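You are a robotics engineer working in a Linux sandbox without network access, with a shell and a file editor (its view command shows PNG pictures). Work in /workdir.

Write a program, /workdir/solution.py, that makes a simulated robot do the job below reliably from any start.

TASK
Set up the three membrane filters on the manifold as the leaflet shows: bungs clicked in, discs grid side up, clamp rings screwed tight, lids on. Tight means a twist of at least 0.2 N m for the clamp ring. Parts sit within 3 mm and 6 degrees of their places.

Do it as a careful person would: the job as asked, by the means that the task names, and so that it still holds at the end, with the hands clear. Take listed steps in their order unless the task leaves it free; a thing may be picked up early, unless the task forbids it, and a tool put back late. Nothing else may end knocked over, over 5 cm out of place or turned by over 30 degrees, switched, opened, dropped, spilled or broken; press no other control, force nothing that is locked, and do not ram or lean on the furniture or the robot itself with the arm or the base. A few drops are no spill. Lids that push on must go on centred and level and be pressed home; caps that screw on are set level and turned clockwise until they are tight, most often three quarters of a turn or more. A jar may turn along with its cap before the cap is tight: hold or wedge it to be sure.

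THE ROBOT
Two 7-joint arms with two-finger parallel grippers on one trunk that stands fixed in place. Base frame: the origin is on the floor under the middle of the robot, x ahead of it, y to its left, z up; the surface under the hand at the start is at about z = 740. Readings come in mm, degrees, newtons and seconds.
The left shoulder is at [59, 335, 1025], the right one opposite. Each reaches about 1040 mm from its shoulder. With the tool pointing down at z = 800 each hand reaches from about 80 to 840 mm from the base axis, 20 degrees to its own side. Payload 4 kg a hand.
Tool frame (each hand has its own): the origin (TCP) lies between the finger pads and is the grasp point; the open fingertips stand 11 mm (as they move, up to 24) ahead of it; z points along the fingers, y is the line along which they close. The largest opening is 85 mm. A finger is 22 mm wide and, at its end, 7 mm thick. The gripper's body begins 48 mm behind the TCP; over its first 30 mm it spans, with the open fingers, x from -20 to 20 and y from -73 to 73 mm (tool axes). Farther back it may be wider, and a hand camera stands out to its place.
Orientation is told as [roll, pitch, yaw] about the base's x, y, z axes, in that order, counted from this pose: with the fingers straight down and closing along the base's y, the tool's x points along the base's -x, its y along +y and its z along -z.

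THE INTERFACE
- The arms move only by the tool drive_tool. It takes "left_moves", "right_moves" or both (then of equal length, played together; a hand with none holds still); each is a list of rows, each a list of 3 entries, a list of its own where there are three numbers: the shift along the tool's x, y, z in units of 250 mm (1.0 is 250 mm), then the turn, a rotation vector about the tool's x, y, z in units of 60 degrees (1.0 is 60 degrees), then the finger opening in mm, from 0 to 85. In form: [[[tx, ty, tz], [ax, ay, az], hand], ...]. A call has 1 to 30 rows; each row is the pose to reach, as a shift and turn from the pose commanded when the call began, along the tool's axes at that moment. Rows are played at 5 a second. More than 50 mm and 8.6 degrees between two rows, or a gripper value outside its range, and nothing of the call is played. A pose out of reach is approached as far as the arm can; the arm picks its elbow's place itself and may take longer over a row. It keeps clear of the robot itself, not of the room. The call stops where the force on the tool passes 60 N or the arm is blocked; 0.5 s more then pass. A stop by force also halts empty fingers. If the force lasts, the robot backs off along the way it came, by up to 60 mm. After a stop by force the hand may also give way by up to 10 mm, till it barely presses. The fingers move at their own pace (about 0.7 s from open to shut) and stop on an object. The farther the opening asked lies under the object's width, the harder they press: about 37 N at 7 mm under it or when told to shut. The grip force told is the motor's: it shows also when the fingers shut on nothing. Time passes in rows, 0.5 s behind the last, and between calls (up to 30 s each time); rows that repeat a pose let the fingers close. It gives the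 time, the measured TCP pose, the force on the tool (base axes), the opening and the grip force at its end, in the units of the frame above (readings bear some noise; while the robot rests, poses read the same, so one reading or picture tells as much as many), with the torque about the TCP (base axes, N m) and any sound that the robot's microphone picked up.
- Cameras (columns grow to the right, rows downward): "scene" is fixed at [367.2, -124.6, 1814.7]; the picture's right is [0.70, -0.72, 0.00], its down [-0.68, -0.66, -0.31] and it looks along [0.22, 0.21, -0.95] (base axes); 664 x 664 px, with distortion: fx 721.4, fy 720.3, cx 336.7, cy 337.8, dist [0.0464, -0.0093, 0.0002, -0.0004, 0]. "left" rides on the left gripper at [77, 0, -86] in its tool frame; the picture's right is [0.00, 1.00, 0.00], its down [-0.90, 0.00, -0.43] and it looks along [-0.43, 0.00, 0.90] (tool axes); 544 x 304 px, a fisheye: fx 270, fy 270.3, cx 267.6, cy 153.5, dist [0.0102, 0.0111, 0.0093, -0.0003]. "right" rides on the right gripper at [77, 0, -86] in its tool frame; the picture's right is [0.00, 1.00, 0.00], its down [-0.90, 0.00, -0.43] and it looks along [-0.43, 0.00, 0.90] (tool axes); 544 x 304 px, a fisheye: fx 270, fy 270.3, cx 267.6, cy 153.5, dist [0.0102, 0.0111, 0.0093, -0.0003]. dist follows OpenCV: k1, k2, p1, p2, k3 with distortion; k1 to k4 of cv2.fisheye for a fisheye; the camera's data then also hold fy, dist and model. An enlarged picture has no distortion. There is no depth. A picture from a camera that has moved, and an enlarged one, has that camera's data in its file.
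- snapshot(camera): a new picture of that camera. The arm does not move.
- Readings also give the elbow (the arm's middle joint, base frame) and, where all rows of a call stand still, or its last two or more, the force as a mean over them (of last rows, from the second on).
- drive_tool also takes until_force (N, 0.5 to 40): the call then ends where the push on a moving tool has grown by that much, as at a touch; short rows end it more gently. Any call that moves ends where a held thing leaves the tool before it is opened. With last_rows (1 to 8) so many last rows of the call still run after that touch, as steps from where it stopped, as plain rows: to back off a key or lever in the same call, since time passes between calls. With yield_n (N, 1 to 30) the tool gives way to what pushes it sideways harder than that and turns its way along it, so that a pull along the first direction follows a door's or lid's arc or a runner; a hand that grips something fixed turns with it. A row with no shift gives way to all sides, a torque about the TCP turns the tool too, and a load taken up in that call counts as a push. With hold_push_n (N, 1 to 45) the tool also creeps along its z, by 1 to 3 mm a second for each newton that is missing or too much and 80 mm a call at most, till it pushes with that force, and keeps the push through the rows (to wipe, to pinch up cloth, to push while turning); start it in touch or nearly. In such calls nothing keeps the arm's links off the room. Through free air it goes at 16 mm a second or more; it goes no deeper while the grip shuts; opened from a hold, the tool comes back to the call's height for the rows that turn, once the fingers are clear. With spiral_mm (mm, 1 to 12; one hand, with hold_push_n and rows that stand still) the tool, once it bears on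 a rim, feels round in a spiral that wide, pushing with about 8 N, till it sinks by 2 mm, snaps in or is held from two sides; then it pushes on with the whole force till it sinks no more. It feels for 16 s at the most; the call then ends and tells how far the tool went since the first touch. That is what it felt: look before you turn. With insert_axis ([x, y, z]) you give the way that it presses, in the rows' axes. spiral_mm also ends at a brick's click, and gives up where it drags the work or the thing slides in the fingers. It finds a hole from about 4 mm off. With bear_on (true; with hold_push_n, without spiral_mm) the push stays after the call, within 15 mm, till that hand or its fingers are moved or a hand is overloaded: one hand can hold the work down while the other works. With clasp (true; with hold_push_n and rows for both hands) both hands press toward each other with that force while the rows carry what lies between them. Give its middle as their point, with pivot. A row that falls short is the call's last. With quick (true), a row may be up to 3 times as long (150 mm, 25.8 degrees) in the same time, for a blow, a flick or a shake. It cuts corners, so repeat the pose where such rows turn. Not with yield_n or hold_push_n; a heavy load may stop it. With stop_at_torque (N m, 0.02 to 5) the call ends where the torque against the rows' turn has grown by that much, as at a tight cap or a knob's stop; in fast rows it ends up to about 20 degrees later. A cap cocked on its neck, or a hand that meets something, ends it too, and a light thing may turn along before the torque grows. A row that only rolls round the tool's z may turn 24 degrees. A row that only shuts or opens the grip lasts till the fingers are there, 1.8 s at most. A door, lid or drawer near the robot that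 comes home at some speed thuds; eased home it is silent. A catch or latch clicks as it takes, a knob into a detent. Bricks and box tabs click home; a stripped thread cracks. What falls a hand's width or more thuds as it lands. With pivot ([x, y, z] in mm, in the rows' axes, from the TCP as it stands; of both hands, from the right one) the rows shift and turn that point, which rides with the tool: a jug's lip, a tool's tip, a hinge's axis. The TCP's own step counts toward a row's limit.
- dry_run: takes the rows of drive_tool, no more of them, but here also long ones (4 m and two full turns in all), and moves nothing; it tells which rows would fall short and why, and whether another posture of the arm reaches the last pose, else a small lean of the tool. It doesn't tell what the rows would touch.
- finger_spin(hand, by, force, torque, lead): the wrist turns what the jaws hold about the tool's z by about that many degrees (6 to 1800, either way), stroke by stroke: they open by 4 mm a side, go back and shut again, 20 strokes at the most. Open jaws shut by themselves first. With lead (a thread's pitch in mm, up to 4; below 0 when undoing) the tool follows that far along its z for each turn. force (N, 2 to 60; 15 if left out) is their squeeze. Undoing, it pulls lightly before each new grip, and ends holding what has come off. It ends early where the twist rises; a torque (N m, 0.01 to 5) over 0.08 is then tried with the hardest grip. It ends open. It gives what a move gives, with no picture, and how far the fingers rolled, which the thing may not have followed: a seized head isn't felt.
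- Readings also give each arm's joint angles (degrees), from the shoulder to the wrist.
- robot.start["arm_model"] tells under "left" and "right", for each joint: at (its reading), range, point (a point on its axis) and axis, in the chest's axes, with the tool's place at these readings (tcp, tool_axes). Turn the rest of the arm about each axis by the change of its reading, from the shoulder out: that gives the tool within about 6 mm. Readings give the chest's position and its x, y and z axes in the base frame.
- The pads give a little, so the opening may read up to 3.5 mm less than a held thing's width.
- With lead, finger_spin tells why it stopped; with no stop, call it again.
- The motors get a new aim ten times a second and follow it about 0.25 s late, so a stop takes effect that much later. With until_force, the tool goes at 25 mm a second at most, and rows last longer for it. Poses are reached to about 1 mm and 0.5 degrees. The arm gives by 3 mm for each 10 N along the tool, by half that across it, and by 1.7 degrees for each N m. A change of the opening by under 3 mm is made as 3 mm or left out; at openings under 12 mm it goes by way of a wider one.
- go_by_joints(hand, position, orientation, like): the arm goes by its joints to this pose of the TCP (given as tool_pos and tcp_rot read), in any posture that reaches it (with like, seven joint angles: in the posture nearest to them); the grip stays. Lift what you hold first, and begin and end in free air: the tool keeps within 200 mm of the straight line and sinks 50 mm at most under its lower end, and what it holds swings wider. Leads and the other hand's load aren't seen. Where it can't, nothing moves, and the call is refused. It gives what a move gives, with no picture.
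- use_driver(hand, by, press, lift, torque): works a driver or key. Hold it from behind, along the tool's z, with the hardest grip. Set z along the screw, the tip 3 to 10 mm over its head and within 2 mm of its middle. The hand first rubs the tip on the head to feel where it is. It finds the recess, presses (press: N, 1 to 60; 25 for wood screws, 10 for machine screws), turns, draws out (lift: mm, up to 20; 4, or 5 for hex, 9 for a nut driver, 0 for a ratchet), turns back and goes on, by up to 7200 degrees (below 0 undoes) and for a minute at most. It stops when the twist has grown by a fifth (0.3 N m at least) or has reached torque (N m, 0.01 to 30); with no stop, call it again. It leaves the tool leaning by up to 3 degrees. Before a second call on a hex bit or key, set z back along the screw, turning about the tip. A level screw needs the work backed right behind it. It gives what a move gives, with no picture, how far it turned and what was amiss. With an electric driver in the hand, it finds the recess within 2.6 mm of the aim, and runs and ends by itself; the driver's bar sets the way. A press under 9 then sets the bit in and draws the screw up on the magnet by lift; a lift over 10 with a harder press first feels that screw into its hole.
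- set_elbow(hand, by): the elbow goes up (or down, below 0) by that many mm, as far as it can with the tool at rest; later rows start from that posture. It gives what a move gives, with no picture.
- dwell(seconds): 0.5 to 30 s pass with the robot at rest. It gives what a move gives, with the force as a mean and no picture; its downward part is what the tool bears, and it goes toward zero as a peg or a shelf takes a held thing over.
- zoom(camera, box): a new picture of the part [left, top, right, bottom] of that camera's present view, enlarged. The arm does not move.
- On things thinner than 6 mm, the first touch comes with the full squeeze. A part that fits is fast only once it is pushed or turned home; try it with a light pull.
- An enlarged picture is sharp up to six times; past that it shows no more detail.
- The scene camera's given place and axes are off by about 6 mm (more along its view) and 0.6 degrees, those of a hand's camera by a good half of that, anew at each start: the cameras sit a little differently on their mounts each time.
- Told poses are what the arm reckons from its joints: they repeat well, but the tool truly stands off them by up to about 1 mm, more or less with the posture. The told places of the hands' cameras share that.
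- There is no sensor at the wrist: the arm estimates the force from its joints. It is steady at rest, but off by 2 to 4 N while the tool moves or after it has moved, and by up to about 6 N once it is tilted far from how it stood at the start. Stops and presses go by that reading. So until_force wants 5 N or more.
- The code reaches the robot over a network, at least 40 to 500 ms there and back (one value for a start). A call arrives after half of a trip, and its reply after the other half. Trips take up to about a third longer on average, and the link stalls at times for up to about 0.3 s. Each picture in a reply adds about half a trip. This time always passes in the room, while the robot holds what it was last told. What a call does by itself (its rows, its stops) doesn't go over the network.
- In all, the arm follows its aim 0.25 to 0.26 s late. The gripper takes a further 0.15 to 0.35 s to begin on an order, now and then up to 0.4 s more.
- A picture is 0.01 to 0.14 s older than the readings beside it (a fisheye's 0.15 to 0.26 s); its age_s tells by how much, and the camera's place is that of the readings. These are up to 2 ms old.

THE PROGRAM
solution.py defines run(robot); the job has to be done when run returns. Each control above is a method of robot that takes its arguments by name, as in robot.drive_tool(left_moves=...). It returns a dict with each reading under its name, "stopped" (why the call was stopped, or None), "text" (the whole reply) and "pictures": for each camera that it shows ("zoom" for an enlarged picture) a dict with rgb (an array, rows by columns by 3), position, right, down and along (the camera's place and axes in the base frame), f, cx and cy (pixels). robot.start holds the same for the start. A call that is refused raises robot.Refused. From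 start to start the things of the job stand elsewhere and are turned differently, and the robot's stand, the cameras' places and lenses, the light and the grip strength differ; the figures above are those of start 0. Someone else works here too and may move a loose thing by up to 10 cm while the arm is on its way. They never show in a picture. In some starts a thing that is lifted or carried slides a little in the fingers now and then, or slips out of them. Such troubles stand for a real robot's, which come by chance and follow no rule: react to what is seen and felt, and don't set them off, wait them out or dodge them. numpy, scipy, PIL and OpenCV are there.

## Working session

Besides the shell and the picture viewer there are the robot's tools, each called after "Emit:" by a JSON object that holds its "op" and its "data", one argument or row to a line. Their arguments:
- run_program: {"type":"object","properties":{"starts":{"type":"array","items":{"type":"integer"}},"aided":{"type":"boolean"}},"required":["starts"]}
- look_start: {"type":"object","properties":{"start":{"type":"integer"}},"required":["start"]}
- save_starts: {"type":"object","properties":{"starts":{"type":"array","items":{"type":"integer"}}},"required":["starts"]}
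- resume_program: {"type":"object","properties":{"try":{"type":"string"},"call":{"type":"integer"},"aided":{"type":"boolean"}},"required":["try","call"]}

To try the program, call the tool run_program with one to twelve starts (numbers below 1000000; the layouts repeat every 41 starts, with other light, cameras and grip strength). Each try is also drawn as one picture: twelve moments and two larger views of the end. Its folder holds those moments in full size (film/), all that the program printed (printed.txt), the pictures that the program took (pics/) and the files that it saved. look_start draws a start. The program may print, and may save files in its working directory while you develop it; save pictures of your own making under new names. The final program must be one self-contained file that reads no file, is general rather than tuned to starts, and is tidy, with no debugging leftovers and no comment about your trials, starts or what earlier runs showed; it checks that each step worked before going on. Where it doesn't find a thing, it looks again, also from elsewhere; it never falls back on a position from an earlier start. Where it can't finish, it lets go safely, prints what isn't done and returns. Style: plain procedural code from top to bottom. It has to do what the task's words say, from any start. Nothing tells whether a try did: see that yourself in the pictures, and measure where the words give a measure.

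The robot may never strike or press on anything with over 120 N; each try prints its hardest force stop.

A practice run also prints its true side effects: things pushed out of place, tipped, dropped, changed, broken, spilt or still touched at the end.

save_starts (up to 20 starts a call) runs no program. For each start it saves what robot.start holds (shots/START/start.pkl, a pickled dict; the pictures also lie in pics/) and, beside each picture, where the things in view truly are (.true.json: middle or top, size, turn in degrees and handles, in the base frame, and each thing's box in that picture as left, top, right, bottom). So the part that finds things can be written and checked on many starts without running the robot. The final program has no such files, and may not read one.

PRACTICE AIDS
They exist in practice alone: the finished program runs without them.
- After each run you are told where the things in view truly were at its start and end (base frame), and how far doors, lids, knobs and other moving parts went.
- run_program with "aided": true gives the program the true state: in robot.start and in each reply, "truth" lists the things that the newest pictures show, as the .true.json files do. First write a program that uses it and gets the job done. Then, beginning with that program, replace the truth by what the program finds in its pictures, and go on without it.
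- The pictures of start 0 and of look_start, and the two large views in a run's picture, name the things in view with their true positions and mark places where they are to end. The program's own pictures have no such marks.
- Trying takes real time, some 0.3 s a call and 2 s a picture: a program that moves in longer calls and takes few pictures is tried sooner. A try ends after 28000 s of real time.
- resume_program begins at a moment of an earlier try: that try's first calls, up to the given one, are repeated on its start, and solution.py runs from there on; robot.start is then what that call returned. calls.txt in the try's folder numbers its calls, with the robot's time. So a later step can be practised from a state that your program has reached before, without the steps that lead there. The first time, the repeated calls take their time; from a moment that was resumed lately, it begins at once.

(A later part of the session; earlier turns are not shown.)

```bash
cd /workdir; ls; wc -l src/*.py; cat src/a_base.py src/b_motion.py
```

```text
__pycache__
dat.py
devlog.py
ed.py
exp.py
expbase.py
geo.py
lg.sh
lib.py
lib0.py
m1.png
m2.png
m3.png
mk.sh
mont.py
mounts.pkl
obs.pkl
ov.sh
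pics
pk.pkl
runs
shots
solution.py
src
src_018
start0
t1.py
t2.py
t3.py
t4.py
t5.py
t6.py
t7.py
t8.py
t9.py
truth.py
  224 src/a_base.py
  228 src/b_motion.py
  223 src/c_vision.py
  237 src/d_survey.py
  239 src/e_grasp.py
  261 src/f_build.py
 1412 total
"""Sets up three membrane filters on a vacuum manifold.

The hand cameras survey the table and calibrate themselves on a clamp ring. Every part is a solid
of revolution, so one edge model serves to find it on the table, to measure how it sits in the
fingers and to check it on the manifold. Lengths are in mm, angles in degrees, forces in N.
"""
from itertools import product

import cv2
import numpy as np
from scipy.optimize import least_squares
from scipy.spatial.transform import Rotation

HANDS = ("left", "right")
AHEAD, LEFT, UP = np.eye(3)
FINGERS_DOWN = np.diag([-1.0, 1.0, -1.0])
TABLE = 740.0
REST = {"left": (330, 300, 1110), "right": (340, -430, 1120)}

# The parts in the leaflet's order, and the height of each one's underside once it is in place.
ORDER = ("socket", "bung", "holder", "disc", "funnel", "ring", "lid")
SEAT = dict(zip(ORDER, TABLE + np.array([48, 54, 56, 110, 114, 110, 171])))
SOCKET_PITCH = 95.0
DISC_BAR = 15.0

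# Each part as tubes (inner radius, outer radius, from height, to height) and rims (radius, height).
TUBES = {
    "socket": [(14.15, 17.45, 4, 18.8), (15.4, 17.45, 18.8, 20)],
    "bung": [(4.75, 13.8, 0.7, 14.6), (4.75, 17.5, 14.6, 24.8), (6.2, 17.5, 24.8, 26)],
    "holder": [(0, 4.5, 0, 24), (0, 20, 24, 45), (0, 24.95, 45, 54), (19.45, 24.95, 54, 57), (20.4, 24.95, 57, 58)],
    "disc": [(0, 18.95, 1, 6)],
    "funnel": [(19.65, 24.45, 0.5, 5), (19.65, 21.95, 5, 64)],
    "ring": [(25.4, 29.5, 1, 18), (22.6, 29.5, 18, 20)],
    "lid": [(0, 18.5, 0, 7), (0, 23, 7, 10), (0, 22, 10, 11), (0, 7, 11, 25.5), (0, 5.5, 25.5, 27)],
}
RIMS = {
    "socket": [(17.45, 20), (15.4, 20), (14.15, 18.8)],
    "bung": [(17.5, 26), (6.2, 26), (4.75, 24.8), (17.5, 14.6), (13.8, 0.7), (4.75, 0.7)],
    "holder": [(24.95, 58), (20.4, 58), (19.45, 57), (24.95, 45), (20, 24), (4.5, 0)],
    "disc": [(18.2, 6), (18.95, 6), (18.95, 1)],
    "funnel": [(21.95, 64), (19.65, 64), (24.45, 0.5)],
    "ring": [(29.5, 20), (22.6, 20), (29.5, 1), (25.4, 1)],
    "lid": [(23, 10), (22, 11), (23, 7), (5.5, 27), (7, 25.5), (18.5, 0)],
}
HEIGHT = {kind: tubes[-1][3] for kind, tubes in TUBES.items()}
RADIUS = {kind: max(tube[1] for tube in tubes) for kind, tubes in TUBES.items()}

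# How far above level a part's axis points in the ways it can lie when it is not upright.
FALLEN = {"bung": (-90, 0, 15), "holder": (13,), "disc": (), "funnel": (-90, -2), "ring": (-90, 0), "lid": (-90, -46)}

# Grips from a part's top and from its underside: width, opening to ask, height of the fingertips.
GRIP = {
    "bung": ((34, 30, 16.5), (27, 23, 11)),
    "holder": ((49.6, 46, 43), (39.6, 36, 37)),
    "disc": ((38, 35.5, 0.4), (38, 35.5, 5.2)),
    "funnel": ((43.5, 39.5, 40), (48.5, 45, 10)),
    "ring": ((58.4, 54, 10.5), (58.4, 54, 9)),
    "lid": ((14, 12, 12.5), (37, 34, 6)),
}

now = {}      # the newest readings
arms = {}     # each arm's joint model and rest posture
aim = {}      # the pose last commanded of each hand
asked = {}    # the finger opening last asked of each hand
held = {}     # for a hand that carries a part: the part, in the tool's frame
lens = {}     # each hand camera as told, in the tool's frame
mount = {}    # each hand camera's error: shift and turn in its own axes
world = {}    # loose parts, stacks on the manifold, boxes to keep clear of, and what has happened


# ---------------------------------------------------------------- geometry and kinematics

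def unit(v):
    return v / (np.linalg.norm(v, axis=-1, keepdims=True) + 1e-12)


def angle(a, b):
    return float(np.degrees(np.arccos(np.clip(a @ b, -1, 1))))


def apart(a, b):
    """Distance as seen from above."""
    return float(np.hypot(a[0] - b[0], a[1] - b[1]))


def turn(axis, degrees):
    return Rotation.from_rotvec(np.multiply.outer(np.radians(degrees), axis)).as_matrix()


def towards(a, b):
    """The smallest turn that takes direction a to direction b."""
    return turn(unit(np.cross(a, b)), angle(a, b))


def frame(axis):
    """Axes whose z is this axis and whose y is level."""
    side = LEFT if abs(axis[2]) > 0.99 else np.cross(UP, axis)
    front = unit(np.cross(side, axis))
    return np.column_stack([front, np.cross(axis, front), axis])


def attitude(yaw, lean):
    """Tool axes with the fingers down, leaning about the line along which they close."""
    return turn(UP, yaw) @ FINGERS_DOWN @ turn(LEFT, lean)


def grid(xs, ys, zs=(0,)):
    return np.stack(np.meshgrid(xs, ys, zs, indexing="ij"), -1).reshape(-1, 3).astype(float)


def make_part(kind, base, axis=UP):
    """A part by the middle of its underside and the direction to its top."""
    return {"kind": kind, "base": np.array(base, float), "axis": np.array(axis, float)}


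def moved(part, place, spin):
    return make_part(part["kind"], place + spin @ part["base"], spin @ part["axis"])


def relative(part, place, spin):
    return make_part(part["kind"], (part["base"] - place) @ spin, part["axis"] @ spin)


def middle(part):
    return part["base"] + part["axis"] * HEIGHT[part["kind"]] / 2


def seated(kind, stack):
    return make_part(kind, stack["place"] + SEAT[kind] * UP)


def skin(part):
    """Points on the part's outer edges."""
    a = np.radians(np.arange(0, 360, 45))
    rings = [np.c_[r * np.cos(a), r * np.sin(a), 0 * a + z] for _, r, *ends in TUBES[part["kind"]] for z in ends]
    return part["base"] + np.vstack(rings + [np.zeros(3)]) @ frame(part["axis"]).T


def pose(hand):
    spin = Rotation.from_euler("xyz", now[hand + "_tcp_rot"], degrees=True)
    return np.array(now[hand + "_tool_pos"], float), spin.as_matrix() @ FINGERS_DOWN


def joints(hand):
    return np.array(now[hand + "_joint angles"], float)


def other(hand):
    return HANDS[1 - HANDS.index(hand)]


def forward(hand, q):
    """Tool places, tool axes, joint points and joint axes for rows of joint angles."""
    arm = arms[hand]
    spin, shift = np.tile(np.eye(3), (len(q), 1, 1)), np.zeros((len(q), 3))
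    points, axes = [], []
    for point, axis, change in zip(arm["point"], arm["axis"], (q - arm["at"]).T):
        points.append(spin @ point + shift)
        axes.append(spin @ axis)
        spin = spin @ turn(axis, change)
        shift = points[-1] - spin @ point
    return spin @ arm["tcp"] + shift, spin @ arm["axes"], np.stack(points, 1), np.stack(axes, 1)


def inverse(hand, places, spins, near=None):
    """Elbow-up joint angles for tool poses, and the degrees left to the nearest limit."""
    arm = arms[hand]
    shoulder, elbow, wrist = arm["point"][[1, 3, 5]]
    upper, fore = np.linalg.norm(elbow - shoulder), np.linalg.norm(wrist - elbow)
    goal = places - np.linalg.norm(arm["tcp"] - wrist) * spins[..., 2]
    span = goal - [*arm["point"][0, :2], shoulder[2]]
    reach = np.clip(np.linalg.norm(span, axis=1), 200, upper + fore - 2)
    q = np.zeros((len(goal), 7))
    q[:, 0] = np.arctan2(span[:, 1], span[:, 0]) * arm["axis"][0, 2]
    q[:, 1] = np.arccos(unit(span)[:, 2]) - np.arccos((reach**2 + upper**2 - fore**2) / (2 * upper * reach))
    q[:, 3] = np.arccos((reach**2 - upper**2 - fore**2) / (2 * upper * fore))
    q = np.degrees(q)
    if near is not None:
        q[:, 2] = near[..., 2]
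    for _ in range(7):
        _, _, points, axes = forward(hand, q)
        lever = np.cross(axes[:, [0, 1, 3]], points[:, [5]] - points[:, [0, 1, 3]])
        step = np.linalg.solve(lever @ lever.transpose(0, 2, 1) + 4 * np.eye(3),
                               lever @ (goal - points[:, 5])[:, :, None])
        q[:, [0, 1, 3]] += np.clip(np.degrees(step[:, :, 0]), -25, 25)
    _, straight, points, axes = forward(hand, q)
    basis = np.stack([np.cross(axes[:, 5], axes[:, 4]), axes[:, 5], axes[:, 4]], 2)
    m = basis.transpose(0, 2, 1) @ spins @ straight.transpose(0, 2, 1) @ basis
    q[:, 4] = np.degrees(np.arctan2(m[:, 1, 2], m[:, 0, 2]))
    q[:, 5] = np.degrees(np.arccos(np.clip(m[:, 2, 2], -1, 1)))
    q[:, 6] = np.degrees(np.arctan2(m[:, 2, 1], -m[:, 2, 0]))
    mirror = (q * [1, 1, 1, 1, 1, -1, 1] + [180, 180, 180, 180, 360, 180, 360]) % 360 - 180
    if near is None:
        swap = np.abs(q[:, 4]) > 100
    else:
        swap = np.abs(mirror - near)[:, 4:6].sum(1) < np.abs(q - near)[:, 4:6].sum(1)
    q = np.where(swap[:, None], mirror, q)
    slack = np.minimum(q - arm["range"][:, 0], arm["range"][:, 1] - q).min(1)
    slack = np.minimum(slack, np.minimum(q[:, 3] - 18, np.abs(q[:, 5]) - 8))
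    slack[np.linalg.norm(goal - points[:, 5], axis=1) > 1] = -99
    return q, slack


def read_robot(start):
    now.update(start)
    world.update(parts=[], stacks=[], manifold=[], boxes=[], phantoms=[], surveys=0, snaps=0, dropped=set())
    held.clear()
    origin, chest = np.array(start["chest position"]), np.array(start["chest axes"])
    for hand in HANDS:
        model, picture = start["arm_model"][hand], start["pictures"][hand]
        arms[hand] = {
            "at": np.array(model["at"]),
            "range": np.array(model["range"]),
            "point": origin + np.array(model["point"]) @ chest,
            "axis": unit(np.array(model["axis"]) @ chest),
            "tcp": origin + np.array(model["tcp"]) @ chest,
            "axes": Rotation.from_matrix((np.array(model["tool_axes"]) @ chest).T).as_matrix(),
        }
        arms[hand]["rest"] = inverse(hand, np.array([REST[hand]]), attitude(180, 0))[0][0]
        place, spin = aim[hand] = pose(hand)
        lens[hand] = {**picture, "position": (picture["position"] - place) @ spin}
        lens[hand].update({name: picture[name] @ spin for name in ("right", "down", "along")})
        mount[hand] = np.zeros(6)
        asked[hand] = 85.0


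# ---------------------------------------------------------------- clearance and motion

TOUCHED = "changed by as much as was asked"


def fingertip(opening):
    """How far the fingertips stand ahead of the TCP."""
    return np.sqrt(57.15**2 - (opening / 2 - 5.5)**2) - 32.6


def hull(opening):
    """The gripper with its camera as balls (x, y, z, radius) in the tool's frame."""
    gap, tip = opening / 2, fingertip(opening)
    balls = [(0, 0, -88, 30), (0, 0, -115, 38), (0, 0, -150, 44), (0, 0, -190, 44), (0, 0, -230, 44),
             (0, 0, -270, 46), (83, 0, -94, 22), (83, 0, -110, 22), (55, 0, -120, 16), (58, 0, -155, 20),
             (-39, 0, -95, 19), (-39, 0, -112, 19)]
    finger = ((3.5, 3.5, 3.5), (4.5, 12, 4), (6, 22, 5), (9, 33, 6), (17, 43, 7), (24, 51, 7))
    for s in (-1, 1):
        balls += [(55, 30 * s, -155, 21), (0, 28 * s, -85, 22), (0, 60 * s, -84, 10),
                  (0, s * (gap / 2 + 42), tip / 2 - 68, 9)]
        for x in (-1, 1):
            balls += [(7.5 * x, s * (gap + y), tip - z, r) for y, z, r in finger]
            balls += [(13 * x, s * (gap + 7.5), tip - 44.5, 6.5), (13 * x, s * (gap / 2 + 10), tip / 2 - 61, 6.5)]
    return np.array(balls, float)


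def bulk(hand, q, opening, load=None):
    """Centres and radii of balls that cover the arm and its load, for rows of joint angles."""
    places, spins, points, _ = forward(hand, q)
    balls = hull(opening)
    if load:
        balls = np.vstack([balls, np.insert(skin(load), 3, 2.0, axis=1)])
    share = np.linspace(0, 1, 6)[:, None]
    centres = [places[:, None] + balls[:, :3] @ spins.transpose(0, 2, 1),
               points[:, [5]] * (1 - share) + points[:, [3]] * share,
               points[:, [3]] * (1 - share[1:3]) + points[:, [1]] * share[1:3]]
    return np.concatenate(centres, 1), np.r_[balls[:, 3], 56, 46, 46, 46, 50, 64, 52, 50]


def posts(skip):
    """Upright cylinders (place, radius, top) round all that stands about, except at skip."""
    found = [(arms[hand]["point"][0], 55, arms[hand]["point"][1, 2] + 60) for hand in HANDS]
    for part in world["parts"]:
        points = skin(part)
        radius = np.linalg.norm((points - middle(part))[:, :2], axis=1).max()
        found.append((middle(part), radius, points[:, 2].max()))
    for stack in world["stacks"]:
        found += [(stack["place"], RADIUS[kind], SEAT[kind] + HEIGHT[kind]) for kind in stack["has"]]
    return [post for post in found if skip is None or apart(post[0], skip) > 15]


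def room_gap(hand, q, opening, load=None, skip=None, floor=TABLE):
    """Distance to the surroundings; fingertips may come nearer to the floor than the rest."""
    centres, radii = bulk(hand, q, opening, load)
    gap = centres[..., 2] - floor + 14 * (radii < 5)
    for place, radius, top in posts(skip):
        side, over = np.linalg.norm(centres[..., :2] - place[:2], axis=2) - radius, centres[..., 2] - top
        gap = np.minimum(gap, np.where((side > 0) & (over > 0), np.hypot(side, over), np.maximum(side, over)))
    for centre, axes, half in world["manifold"] + world["boxes"]:
        out = np.abs((centres - centre) @ axes) - half
        gap = np.minimum(gap, np.linalg.norm(np.maximum(out, 0), axis=2) + np.minimum(out.max(2), 0))
    return (gap - radii).min(1)


def arm_gap(hand, q, opening, their_q, their_opening):
    """Distance to the other arm, which has one posture for all rows or one for each."""
    mine, radii = bulk(hand, q, opening)
    theirs, sizes = bulk(other(hand), np.atleast_2d(their_q), their_opening)
    square = (mine**2).sum(2)[:, :, None] + (theirs**2).sum(2)[:, None] - 2 * mine @ theirs.transpose(0, 2, 1)
    return (np.sqrt(np.abs(square)) - radii[:, None] - sizes).min((1, 2))


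def crowding(gap):
    return np.where(gap > -6, np.maximum(16 - gap, 0)**2 / 16 + 5 * np.maximum(3 - gap, 0), np.inf)


def rate(hand, stations, spins, opening, load=None, skip=None):
    """Postures at the first station, and a cost, for candidates that each pass all stations in one attitude."""
    first, cost = inverse(hand, stations[0], spins)[0], np.zeros(len(spins))
    for places in stations:
        load = load if places is stations[0] else None
        q, slack = inverse(hand, places, spins, first)
        fine = np.isfinite(cost) & (slack > 3) & (np.abs(q - first).max(1) < 50)
        cost[~fine] = np.inf
        if fine.any():
            gap = np.minimum(room_gap(hand, q[fine], opening, load, skip),
                             arm_gap(hand, q[fine], opening, arms[other(hand)]["rest"], 85) - 25)
            cost[fine] = np.maximum(cost[fine], crowding(gap) + np.maximum(22 - slack[fine], 0) / 4)
    return first, cost + np.abs(first[:, 6]) / 120 + np.abs(first[:, 4]) / 60


def follow(robot, hand, poses, **options):
    """Plays tool poses as rows and keeps track of the commanded pose; gives the reason if the call was stopped."""
    here, facing = aim[hand]
    rows = [[((place - here) @ facing / 250).tolist(),
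             (Rotation.from_matrix(facing.T @ spin).as_rotvec(degrees=True) / 60).tolist(), float(asked[hand])]
            for place, spin in poses]
    now.update(robot.drive_tool(**{hand + "_moves": rows}, **options))
    world["snaps"] += "snap" in now["text"].partition("heard:")[2].partition("\n")[0]
    (place, spin), (reached, turned) = poses[-1], pose(hand)
    if TOUCHED in (now["stopped"] or ""):
        place = here + unit(place - here) * ((reached - here) @ unit(place - here))
    elif now["stopped"]:
        place, spin = reached, turned
    askew = Rotation.from_matrix(spin.T @ turned).magnitude() > np.radians(2)
    aim[hand] = np.where(np.abs(reached - place) > 1.3, reached, place), turned if askew else spin
    return now["stopped"]


def glide(robot, hand, place=None, spin=None, step=40.0, **options):
    """Moves in a straight line; gives the reason if the move was stopped."""
    here, facing = aim[hand]
    shift = np.zeros(3) if place is None else place - here
    swing = np.zeros(3) if spin is None else Rotation.from_matrix(spin @ facing.T).as_rotvec(degrees=True)
    count = int(min(max(np.linalg.norm(shift) / step, np.linalg.norm(swing) / 8), 28)) + 1
    shares = np.arange(1, count + 1) / count
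    return follow(robot, hand, [(here + s * shift, turn(swing, s) @ facing) for s in shares], **options)


def move_by(robot, hand, shift, step=40.0):
    return glide(robot, hand, aim[hand][0] + shift, step=step)


def settle(robot, hand, place, spin):
    """Moves to a pose in free air; gives whether the readings agree with it."""
    for _ in range(3):
        if glide(robot, hand, place, spin, step=25):
            return False
        if np.abs(pose(hand)[0] - place).max() < 1.3:
            return True
    return False


def feel_along(robot, hand, goal, way, stages, force):
    """Nears the goal along a line, stage by stage, until something firm is in the way; gives how far it still is."""
    touches = [np.inf]
    for left in stages:
        while glide(robot, hand, goal - left * way, step=5, until_force=force):
            touches.append((goal - pose(hand)[0]) @ way)
            if TOUCHED not in now["stopped"] or touches[-2] - touches[-1] < 1 or len(touches) > 3:
                return touches[-1]
    return (goal - pose(hand)[0]) @ way


def set_fingers(robot, hand, opening):
    if opening != asked[hand]:
        asked[hand] = opening
        glide(robot, hand)


def swing_to(robot, hand, q, halvings=3):
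    """Goes to a posture by the joints, in shorter legs where the robot refuses; gives whether it got there."""
    (place,), (spin,), _, _ = forward(hand, q[None])
    angles = Rotation.from_matrix(spin @ FINGERS_DOWN).as_euler("xyz", degrees=True)
    try:
        now.update(robot.go_by_joints(hand=hand, position=place.tolist(), orientation=angles.tolist(), like=q.tolist()))
    except robot.Refused:
        if not halvings:
            return not glide(robot, hand, place, spin, until_force=10)
        return all(swing_to(robot, hand, leg, halvings - 1) for leg in ((joints(hand) + q) / 2, q))
    arrived = not now["stopped"] and np.linalg.norm(pose(hand)[0] - place) < 3
    aim[hand] = (place, spin) if arrived else pose(hand)
    return arrived


def free_space(hand, path, floor=TABLE + 74):
    """The room round the arm in each posture; by default it is to stay above any loose part."""
    return np.minimum(room_gap(hand, path, asked[hand], held.get(hand), floor=floor),
                      arm_gap(hand, path, asked[hand], joints(other(hand)), asked[other(hand)]) - 20)


def path_is_clear(hand, first, last):
    """Whether the way by the joints keeps its distance from everything, or gains it away from its ends."""
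    path = np.linspace(first, last, 30)
    gap, places = free_space(hand, path), forward(hand, path)[0]
    near_ends = [gap[i] + np.linalg.norm(places - places[i], axis=1) / 6 - 2.5 for i in (0, -1)]
    return (gap >= np.minimum(22, np.minimum(*near_ends))).all()


def raised(hand, q):
    """The posture and those straight above it that are no more cramped, each with its lift."""
    lifts = np.array([0, 35, 70, 110, 160, 230])
    places, spins, _, _ = forward(hand, q[None])
    postures, slack = inverse(hand, places + lifts[:, None] * UP, spins[0], q)
    postures[0], slack[0] = q, 1
    gap = free_space(hand, postures, TABLE)
    fine = np.cumprod((slack > 0) & (gap > min(gap[0] - 2, 8))) > 0
    return list(zip(lifts[fine], postures[fine]))


def find_route(hand, q):
    """How far to rise, the postures to pass and how far to sink on the way to a posture, or None."""
    starts, ends = raised(hand, joints(hand)), raised(hand, q)
    for (up, first), (down, last) in sorted(product(starts, ends), key=lambda pair: pair[0][0] + pair[1][0]):
        if path_is_clear(hand, first, last):
            return up, [last], down
    swings = np.pad(grid((0, -25, 25, -50, 50), (-20, -40, 0)), ((0, 0), (0, 4)))
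    vias = np.vstack([arms[hand]["rest"], (joints(hand) + q) / 2 + swings, q + swings, joints(hand) + swings])
    for via in vias[free_space(hand, vias) > 22]:
        outward = [up for up, first in starts if path_is_clear(hand, first, via)]
        for down, last in ends if outward else ():
            if path_is_clear(hand, via, last):
                return outward[0], [via, last], down
    return None


def travel(robot, hand, q):
    """Takes the arm to a posture, as low and as directly as is safe; gives whether it got there."""
    route = find_route(hand, q)
    if not route:
        return False
    up, postures, down = route
    if up and move_by(robot, hand, up * UP):
        return False
    if not all(swing_to(robot, hand, posture) for posture in postures):
        return False
    return not (down and move_by(robot, hand, -down * UP))


def park(robot, hand):
    return np.abs(joints(hand) - arms[hand]["rest"]).max() < 5 or travel(robot, hand, arms[hand]["rest"])


def park_both(robot, first):
    for hand in (first, other(first), first):
        park(robot, hand)
```

```bash
cd /workdir; cat src/e_grasp.py src/f_build.py
```

```text
# ---------------------------------------------------------------- taking parts

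LEANS = (0, 12, -14, 24, -28, 35, -42, 45)
STEEP_LEANS = (60, -60, 75, -75, 90, -90)
ROLLS = np.arange(0, 360, 15.0)

# The part already in place on which each kind is lined up.
GUIDE = {"bung": "socket", "holder": "bung", "disc": "holder", "funnel": "holder", "ring": "funnel", "lid": "funnel"}


def top_of(part):
    return skin(part)[:, 2].max()


def flipped(part):
    return make_part(part["kind"], part["base"] + HEIGHT[part["kind"]] * part["axis"], -part["axis"])


def forget(part):
    world["parts"] = [p for p in world["parts"] if p is not part]


def holds(hand):
    return now[hand + "_finger_force"] > 4 and now[hand + "_opening"] > asked[hand] + 0.5


def best_of(narrow, wide):
    """The fit of a wider search only where it is clearly better."""
    return wide if wide and (not narrow or wide["share"] > narrow["share"] + 0.06) else narrow


def study(robot, hand, part):
    """An enlarged picture of the part, taken at rest."""
    glide(robot, hand)
    return look(robot, hand, part, 18)


def find_loose(robot, hand, part, span):
    """Measures a loose part; one that may have fallen is also tried tilted and the other way up."""
    view = study(robot, hand, part)
    seen = locate(view, part, span, 1)
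    if not seen or part["kind"] in world["dropped"] or abs(part["axis"][2]) < 0.999:
        seen = best_of(seen, locate(view, part, span, 18, frame(part["axis"]).T[:2]))
        if part["kind"] != "disc":
            seen = best_of(seen, locate(view, flipped(part), span, 3))
    if seen and part["kind"] == "disc":
        if abs(seen["base"][2] - TABLE - DISC_BAR) < 2.5 and seen["axis"][2] > 0.99:
            seen = locate(view, make_part("disc", [*seen["base"][:2], TABLE + DISC_BAR]), 3, 0.5, level=True) or seen
        if shows_grid(view, seen) != (seen["axis"][2] > 0):
            seen = flipped(seen)
    return seen if seen and has_its_colour([view], seen) else None


def grasps(part, end, lean, rolls=ROLLS):
    """Tool places and axes, rolled about the part's axis, that take it by its top (end 0) or underside (end 1)."""
    width, _, level = GRIP[part["kind"]][end]
    sign, corner = 1 - 2 * end, np.clip(-lean / 2.5, -7, 7)
    level += sign * (11 - abs(corner)) * abs(np.sin(np.radians(lean)))
    spins = frame(sign * part["axis"]) @ attitude(rolls, lean)
    inset = max(abs(lean) - 45, 0) / 5
    return part["base"] + level * part["axis"] - spins @ [corner, 0, fingertip(width) - inset], spins


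def nearest_grasp(hand, part, end, lean):
    places, spins = grasps(part, end, lean, np.arange(0, 360, 1.0))
    nearest = (spins * aim[hand][1]).sum((1, 2)).argmax()
    return places[nearest], spins[nearest]


def tips_level(places, spins, opening):
    """Height of the lowest corner of the fingertips."""
    return (places[..., 2] + spins[..., 2, 2] * fingertip(opening)
            - 11 * np.abs(spins[..., 2, 0]) - (opening / 2 + 7) * np.abs(spins[..., 2, 1]))


def deliveries(hand, load, stack):
    """Postures, with their costs, that hold the load upright above and beside its place, both in view."""
    kind, guide = load["kind"], GUIDE[load["kind"]]
    spins = turn(UP, ROLLS) @ frame(load["axis"]).T
    seats = seated(kind, stack)["base"] - spins @ load["base"]
    above = seats + (SEAT[guide] + HEIGHT[guide] + 28 - SEAT[kind]) * UP
    sight = spins[0] @ (load["base"] - lens[hand]["position"])
    aside = max(RADIUS[kind] + RADIUS[guide] - 28 * np.hypot(*sight[:2]) / max(-sight[2], 1), 0)
    beside = above - aside * unit(spins[:, :, 0] * [1, 1, 0])
    return rate(hand, [beside, above, seats], spins, GRIP[kind][0][0] + 10, load, stack["place"])


def delivery_cost(hand, kind, lean, stack):
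    part = seated(kind, stack)
    places, spins = grasps(part, 0, lean)
    return deliveries(hand, relative(part, places[0], spins[0]), stack)[1].min() + abs(lean) / 8


def plan_grasp(part, stack, hands):
    """The hand, the end, the lean and the posture above the part with which it is best taken, or None."""
    best = (70, None)
    ways = [(0, lean) for lean in LEANS] + [(1, lean) for lean in LEANS + STEEP_LEANS]
    for (end, lean), hand in product(ways, hands):
        extra = 25 * end + abs(lean) / 20 + (hand == "right")
        if extra + abs(lean) / 8 < best[0]:
            places, spins = grasps(part, end, lean)
            width = GRIP[part["kind"]][end][0]
            tips = tips_level(places, spins, width)
            rise = np.outer(max(top_of(part) + 45, TABLE + 90) - tips, UP)
            q, cost = rate(hand, [places + rise, places + rise / 2, places], spins, width + 14, skip=middle(part))
            cost += extra + 60 * np.abs(spins[:, 2, 1]) + np.where((tips > TABLE - 1) & (spins[:, 2, 2] < 0), 0, np.inf)
            if cost.min() < best[0]:
                cost += abs(lean) / 8 if end else delivery_cost(hand, part["kind"], lean, stack)
                best = min(best, (cost.min(), (hand, end, lean, q[cost.argmin()])), key=lambda entry: entry[0])
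    return best[1]


def reach_for(robot, part, stack):
    """Brings the open fingers just above the part, measured from there; gives the hand, end and lean, or None."""
    hands = list(HANDS)
    for _ in range(5):
        plan = plan_grasp(part, stack, hands)
        if not plan:
            return None
        hand, end, lean, q = plan
        width = GRIP[part["kind"]][end][0]
        park(robot, other(hand))
        set_fingers(robot, hand, width + 14)
        if not travel(robot, hand, q):
            hands.remove(hand)
            continue
        for span, allowed in ((14, 9), (6, 3.5)):
            seen = find_loose(robot, hand, part, span)
            if not seen:
                forget(part)
                world["phantoms"].append(part)
                return None
            changed = np.linalg.norm(middle(seen) - middle(part)) > allowed or angle(seen["axis"], part["axis"]) > 10
            part.update(seen)
            if changed:
                break
            place, spin = nearest_grasp(hand, part, end, lean)
            settle(robot, hand, place + (top_of(part) + 6 - tips_level(place, spin, width)) * UP, spin)
        else:
            return hand, end, lean
    return None


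def close_on(robot, hand, part, end):
    """Closes the fingers; gives whether they hold something as wide as the part."""
    width, opening, _ = GRIP[part["kind"]][end]
    set_fingers(robot, hand, opening)
    if holds(hand) and abs(now[hand + "_opening"] - width) < 3.5:
        held[hand] = relative(part, *pose(hand))
        held[hand]["base"][1] -= middle(held[hand])[1]
        return True
    set_fingers(robot, hand, width + 14)
    return False


def let_go(robot, hand):
    held.pop(hand, None)
    set_fingers(robot, hand, min(round(now[hand + "_opening"]) + 10, 85))


def pick_up(robot, part, stack):
    """Lifts the part; gives the hand that has it and the end by which it does, or None."""
    reached = reach_for(robot, part, stack)
    if not reached:
        return None
    hand, end, lean = reached
    place, spin = nearest_grasp(hand, part, end, lean)
    blocked = feel_along(robot, hand, place, -UP, (4, 0), 8) > 2.5
    if blocked:
        tips = [pose(hand)[0] + spin @ [0, s * (asked[hand] / 2 + 4), fingertip(asked[hand])] for s in (-1, 1)]
        world["boxes"] += [(tip, np.eye(3), (3, 3, 1)) for tip in tips]
    taken = not blocked and close_on(robot, hand, part, end)
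    forget(part)
    follow(robot, hand, [(aim[hand][0] + lift * UP, spin) for lift in (6, 16, 30, 50, 75)])
    return (hand, end) if taken else None


def plan_handover(giver, stack):
    """Postures for both hands, the taker's lean and the part as it will then be held out, or None."""
    taker, load, best = other(giver), held[giver], (60, None)
    onward = {lean: delivery_cost(taker, load["kind"], lean, stack) for lean in LEANS}
    for x, heading, rise in grid((430, 520), (-25, 0, 25), (0, 30)):
        axis = turn(UP, heading) @ (turn(AHEAD, rise) @ LEFT * [1, 1 if taker == "left" else -1, 1])
        part = make_part(load["kind"], (x, -50, TABLE + 260), axis)
        offers = frame(axis) @ turn(UP, ROLLS) @ frame(load["axis"]).T
        places = part["base"] - offers @ load["base"]
        q_give, giving = rate(giver, [places, places - 70 * offers[:, :, 2]], offers, asked[giver] + 14, load)
        for lean in sorted(onward, key=onward.get)[:2]:
            places, spins = grasps(part, 0, lean)
            opening = GRIP[load["kind"]][0][0] + 14
            q_take, taking = rate(taker, [places + 60 * axis, places], spins, opening)
            cost = giving[:, None] + taking + onward[lean] + 50 * np.abs(offers[:, :, 1] @ spins[:, :, 1].T)
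            i, j = np.unravel_index(cost.argmin(), cost.shape)
            if cost[i, j] < best[0]:
                q_near = inverse(taker, places[[j]], spins[[j]], q_take[j])[0]
                if arm_gap(taker, q_near, opening, q_give[i], asked[giver] + 4)[0] > 2:
                    best = (cost[i, j], (q_give[i], q_take[j], lean))
    return best[1]


def hand_over(robot, giver, stack):
    """Passes a part that was taken by its underside to the other hand, which takes it by its top."""
    taker, plan = other(giver), plan_handover(giver, stack)
    if not plan:
        return False
    q_give, q_take, lean = plan
    set_fingers(robot, taker, GRIP[held[giver]["kind"]][0][0] + 14)
    if not (travel(robot, giver, q_give) and travel(robot, taker, q_take)):
        return False
    part = moved(held[giver], *pose(giver))
    for distance in (35, 22):
        view = study(robot, taker, part)
        part = best_of(locate(view, part, 8, 4), locate(view, part, 14, 24, [pose(giver)[1][:, 1]]))
        if not part or not holds(giver):
            return False
        place, spin = nearest_grasp(taker, part, 0, lean)
        settle(robot, taker, place + (distance + 0.3 * HEIGHT[part["kind"]]) * part["axis"], spin)
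    if feel_along(robot, taker, place, -part["axis"], (8, 3, 0), 7) > 2 or not close_on(robot, taker, part, 0):
        move_by(robot, taker, 70 * part["axis"], step=20)
        return False
    let_go(robot, giver)
    move_by(robot, giver, -80 * aim[giver][1][:, 2], step=20)
    return park(robot, giver)


def put_back(robot, hand, spot):
    """Stands whatever the hand still carries on the table at this spot, and lets go."""
    if holds(hand) and park(robot, other(hand)):
        load = held[hand]
        spins = turn(UP, ROLLS) @ frame(load["axis"] * -np.sign(load["axis"][2])).T
        lowest = (skin(load) @ spins[0].T)[:, 2].min()
        places = np.array([*spot[:2], TABLE - lowest]) - spins @ middle(load) * [1, 1, 0]
        q, cost = rate(hand, [places + 90 * UP, places], spins, asked[hand] + 14, load)
        if np.isfinite(cost.min()) and travel(robot, hand, q[cost.argmin()]):
            feel_along(robot, hand, places[cost.argmin()], -UP, (40, 10, -8), 6)
    let_go(robot, hand)
    move_by(robot, hand, 70 * UP, step=20)


# ---------------------------------------------------------------- building the stacks

def measure_load(robot, hand):
    """Measures how the part sits in the fingers; gives by how many degrees it is off upright, or None."""
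    load = moved(held[hand], *pose(hand))
    view = study(robot, hand, load)
    if load["kind"] == "bung":
        view["squash"] = 0.05
    seen = best_of(locate(view, load, 5, 4), locate(view, load, 14, 30, [pose(hand)[1][:, 1]]))
    if not seen or not holds(hand):
        return None
    held[hand] = relative(seen, *pose(hand))
    return angle(seen["axis"], UP)


def measure_stack(robot, hand, kind, stack):
    """Measures the stack's place by one of its parts; gives whether that was seen."""
    guide = seated(kind, stack)
    seen = locate(look(robot, hand, guide, 18), guide, 8, 0.5, level=True)
    if not seen or seen["share"] < 0.4:
        return False
    stack["place"] = (seen["base"] + HEIGHT[kind] * seen["axis"]) * [1, 1, 0]
    return True


def deliver(robot, hand, stack):
    """Lines the held part up with its place, feels it in and lets go; gives whether it got that far."""
    kind = held[hand]["kind"]
    guide = GUIDE[kind]
    entry = top_of(seated(guide, stack)) - SEAT[kind]
    slack = {"bung": 4.5, "holder": 5, "disc": 5.5, "funnel": 1.2, "ring": 47, "lid": 2.5}[kind]
    stages = (53 if kind == "ring" else entry + 4, -4)
    unseen = 0
    for attempt in range(8):
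        q, cost = deliveries(hand, held[hand], stack)
        cost += np.abs(q - joints(hand)).max(1) / 200 + min(attempt, 2) * np.cos(np.radians(ROLLS - 100 * attempt))
        if not np.isfinite(cost.min()):
            return False
        arrived = travel(robot, hand, q[cost.argmin()])
        tilt = measure_load(robot, hand) if holds(hand) else None
        if not holds(hand):
            return False
        if not arrived or tilt is None or tilt > 6:
            continue
        if not measure_stack(robot, hand, guide, stack):
            unseen += 1
            if unseen % 2 == 0:
                survey(robot)
            continue
        spin = pose(hand)[1]
        spin = towards(spin @ held[hand]["axis"], UP) @ spin
        seat = seated(kind, stack)["base"] - spin @ held[hand]["base"]
        lined_up = settle(robot, hand, seat + (entry + 18) * UP, spin)
        if lined_up and feel_along(robot, hand, seat, -UP, stages, 6) < slack or not holds(hand):
            let_go(robot, hand)
            clear = max(top_of(seated(k, stack)) for k in (kind, guide)) + 25
            move_by(robot, hand, (clear - tips_level(*pose(hand), asked[hand])) * UP, step=15)
            return True
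        glide(robot, hand, seat + (entry + 28) * UP, step=10)
    return False


def sits_right(robot, hand, kind, stack):
    """Looks whether the part is in its place, if need be twice; one that sits askew there counts as loose again."""
    wanted, askew = seated(kind, stack), []
    set_fingers(robot, hand, 70)
    for again in (False, True):
        if again:
            move_by(robot, hand, 25 * UP + 18 * aim[hand][1][:, 1])
        view = study(robot, hand, wanted)
        if kind == "disc":
            view["hidden_below"] = top_of(seated("holder", stack)) + 0.5
        for span, tilt, hinges in ((4, 2, ()), (14, 18, (AHEAD, LEFT))):
            seen = locate(view, wanted, span, tilt, hinges, level=kind == "disc" and not hinges)
            if seen and apart(middle(seen), middle(wanted)) < 2.2 and angle(seen["axis"], UP) < 3:
                if abs(middle(seen)[2] - middle(wanted)[2]) < 2.5 and (kind != "disc" or shows_grid(view, seen)):
                    return True
            askew += [seen] if seen and seen["share"] > 0.45 else []
    world["parts"] += sorted(askew, key=lambda part: part["share"])[-1:]
    return False


def click_in(robot, hand, stack):
    """Presses the bung with the shut fingertips, harder and harder, until it snaps in."""
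    leans, rolls, _ = grid((0, 12, 24, 35), ROLLS).T
    spins = attitude(rolls, leans)
    tips = seated("bung", stack)["base"] + HEIGHT["bung"] * UP - 9 * (leans > 0)[:, None] * unit(spins[:, :, 0] * [1, 1, 0])
    places = tips - spins[:, :, 2] * fingertip(0) + 11 * (leans > 0)[:, None] * spins[:, :, 0]
    q, cost = rate(hand, [places + 30 * UP, places], spins, 0, skip=stack["place"])
    best = (cost + leans / 6 + np.abs(q - joints(hand)).max(1) / 60).argmin()
    snaps = world["snaps"]
    set_fingers(robot, hand, 0)
    if not np.isfinite(cost[best]) or not travel(robot, hand, q[best]):
        return False
    settle(robot, hand, places[best] + 12 * UP, spins[best])
    idle = now[hand + "_wrist_force"][2]
    if abs(feel_along(robot, hand, places[best], -UP, (5, -5), 6)) < 4:
        for _ in range(12):
            push = now[hand + "_wrist_force"][2] - idle
            if world["snaps"] > snaps or push > 52:
                break
            if move_by(robot, hand, -np.clip((54 - push) / 4, 1.5, 7) * UP, step=3):
                break
    move_by(robot, hand, 55 * UP, step=12)
    return world["snaps"] > snaps


def fetch(robot, kind, stack):
    """One attempt to bring a part of this kind to the stack; gives the hand that set it down there, or None."""
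    parts = [part for part in world["parts"] if part["kind"] == kind]
    if not parts:
        return None
    part = min(parts, key=lambda p: apart(middle(p), stack["place"]) + 300 * p.get("tries", 0))
    part["tries"] = part.get("tries", 0) + 1
    hand, end = pick_up(robot, part, stack) or (None, 0)
    if hand and end:
        hand = other(hand) if holds(hand) and hand_over(robot, hand, stack) else None
    if hand and holds(hand) and deliver(robot, hand, stack):
        return hand
    for hand in list(held):
        world["dropped"].add(kind)
        put_back(robot, hand, middle(part))
    return None


def add_part(robot, kind, stack):
    """Puts a part of this kind in its place, looking over the table again after each mishap."""
    for _ in range(7):
        snaps = world["snaps"]
        hand = fetch(robot, kind, stack)
        if hand and sits_right(robot, hand, kind, stack):
            stack["has"].append(kind)
            if kind != "bung" or world["snaps"] > snaps or any(click_in(robot, hand, stack) for _ in range(3)):
                return True
            stack["has"].pop()
            return False
        if not any(part["kind"] == kind and apart(middle(part), stack["place"]) < 25 for part in world["parts"]):
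            survey(robot)
    return False


def plan_screwing(stack):
    """The hand that turns, its poses along a stroke, and postures from which both hands come in, or None."""
    centre, best = stack["place"], (np.inf, None)
    sides = attitude(np.arange(105, 256, 15.0), 82)
    sites = centre + (SEAT["holder"] + 30) * UP - 13 * unit(sides[:, :, 2] * [1, 1, 0])
    for turner in HANDS:
        q_out, steadying = rate(other(turner), [sites - 70 * sides[:, :, 2], sites], sides, 56, skip=centre)
        q_in = inverse(other(turner), sites, sides, q_out)[0]
        for lean in (0, 10, 18, 26, 34):
            spins = attitude(np.arange(400, -41, -8.0), lean)
            pad = np.array([np.clip(-lean / 2.5, -7, 7), 0, fingertip(58)])
            level = SEAT["funnel"] + HEIGHT["funnel"] - 41.5 - pad[2] / np.cos(np.radians(lean))
            places = centre + level * UP - spins @ pad
            q_above, turning = rate(turner, [places + 85 * UP, places], spins, 66, skip=centre)
            q = inverse(turner, places, spins, q_above)[0]
            smooth = np.r_[np.abs(np.diff(q, axis=0)).max(1) < 25, False]
            for side in np.flatnonzero(steadying < 25):
                cost = turning + crowding(arm_gap(turner, q, 66, q_in[side], 44) + 3) / 2 + np.where(smooth, 0, np.inf)
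                for rows in (16, 13, 10, 8, 6, 4):
                    worst = np.lib.stride_tricks.sliding_window_view(cost, rows + 1).max(1)
                    first, total = worst.argmin(), worst.min() + steadying[side] + lean / 4 + 100 / rows
                    if total < best[0]:
                        stroke = list(zip(places, spins))[first:first + rows + 1]
                        best = (total, (turner, stroke, q_above[first], q_out[side], sites[side]))
    return best[1]


def squeeze(robot, hand, opening, force):
    """Grips something that is fixed, at least this hard, and gives way until it doesn't push it sideways."""
    before = np.array(now[hand + "_wrist_force"])
    set_fingers(robot, hand, opening)
    for _ in range(2):
        if now[hand + "_finger_force"] < force:
            set_fingers(robot, hand, asked[hand] - 3)
    closing = aim[hand][1][:, 1]
    sideways = (now[hand + "_wrist_force"] - before) @ closing
    if abs(sideways) > 4:
        move_by(robot, hand, np.clip(sideways / 5, -2.5, 2.5) * closing)
    return holds(hand)


def twist(turner, stack):
    """The clockwise twist on the ring in N m, as the mean of what both hands feel."""
    felt = [now[hand + "_ft_torque"][2] + np.cross(pose(hand)[0] - stack["place"], now[hand + "_wrist_force"])[2] / 1000
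            for hand in (turner, other(turner))]
    return (felt[0] - felt[1]) / 2


def turn_ring(robot, turner, stroke, stack):
    """Turns the ring stroke by stroke; gives whether it resisted firmly twice running."""
    firm, opening = 0, 53
    for _ in range(2300 // (8 * (len(stroke) - 1))):
        rows = 4 if firm else len(stroke) - 1
        if not squeeze(robot, turner, opening, 19):
            return False
        opening, give = asked[turner], aim[turner][0] - stroke[0][0]
        stopped = follow(robot, turner, [(place + give - 0.055 * row * UP, spin)
                                         for row, (place, spin) in enumerate(stroke[1:rows + 1], 1)])
        loaded = twist(turner, stack)
        set_fingers(robot, turner, 66)
        firm = firm + 1 if loaded - twist(turner, stack) > 0.3 else 0
        if stopped or firm == 2:
            return not stopped
        if follow(robot, turner, [(place + UP, spin) for place, spin in stroke[rows::-1]]):
            return False
    return False


def screw_ring(robot, stack):
    """One hand holds the filter holder still while the other screws the ring down; gives whether it is tight."""
    plan = plan_screwing(stack)
    if not plan:
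        return False
    turner, stroke, q_above, q_out, site = plan
    steady, planned, firm = other(turner), stack["place"], False
    set_fingers(robot, turner, 66)
    set_fingers(robot, steady, 56)
    park(robot, turner)
    if not (travel(robot, steady, q_out) and travel(robot, turner, q_above)):
        return False
    glide(robot, turner)
    if not measure_stack(robot, turner, "funnel", stack):
        park_both(robot, turner)
        survey(robot)
        return False
    shift = stack["place"] - planned
    stroke = [(place + shift, spin) for place, spin in stroke]
    outside, facing = aim[steady]
    if feel_along(robot, steady, site + shift, facing[:, 2], (45, 0), 8) < 3 and squeeze(robot, steady, 34, 24):
        settle(robot, turner, stroke[0][0] + 70 * UP, stroke[0][1])
        if feel_along(robot, turner, stroke[0][0], -UP, (1,), 8) < 3.5:
            firm = turn_ring(robot, turner, stroke, stack)
        set_fingers(robot, turner, 66)
        move_by(robot, turner, 85 * UP, step=15)
    set_fingers(robot, steady, 56)
    glide(robot, steady, outside, step=15)
    down = moved(seated("ring", stack), -8 * UP, np.eye(3))
    seen = locate(study(robot, turner, down), down, 10, 2)
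    park_both(robot, turner)
    return bool(firm and seen and middle(seen)[2] < middle(down)[2] + 3 and angle(seen["axis"], UP) < 4)


def run(robot):
    read_robot(robot.start)
    try:
        if get_bearings(robot):
            for before, kind in zip(ORDER, ORDER[1:]):
                for stack in world["stacks"]:
                    if stack["has"][-1] == before and add_part(robot, kind, stack) and kind == "ring":
                        stack["tight"] = any(screw_ring(robot, stack) for _ in range(3))
    except robot.Refused as refusal:
        print("Stopped by a refused move:", refusal)
    park_both(robot, "left")
    undone = [] if world["stacks"] else ["the manifold wasn't found"]
    for name, stack in zip(("left", "middle", "right"), world["stacks"]):
        undone += [f"{name} filter: no {kind}" for kind in ORDER if kind not in stack["has"]]
        undone += [f"{name} filter: ring not tight"] * (not stack["tight"])
    print("Not done: " + "; ".join(undone) if undone else "All three filters are set up.")
```

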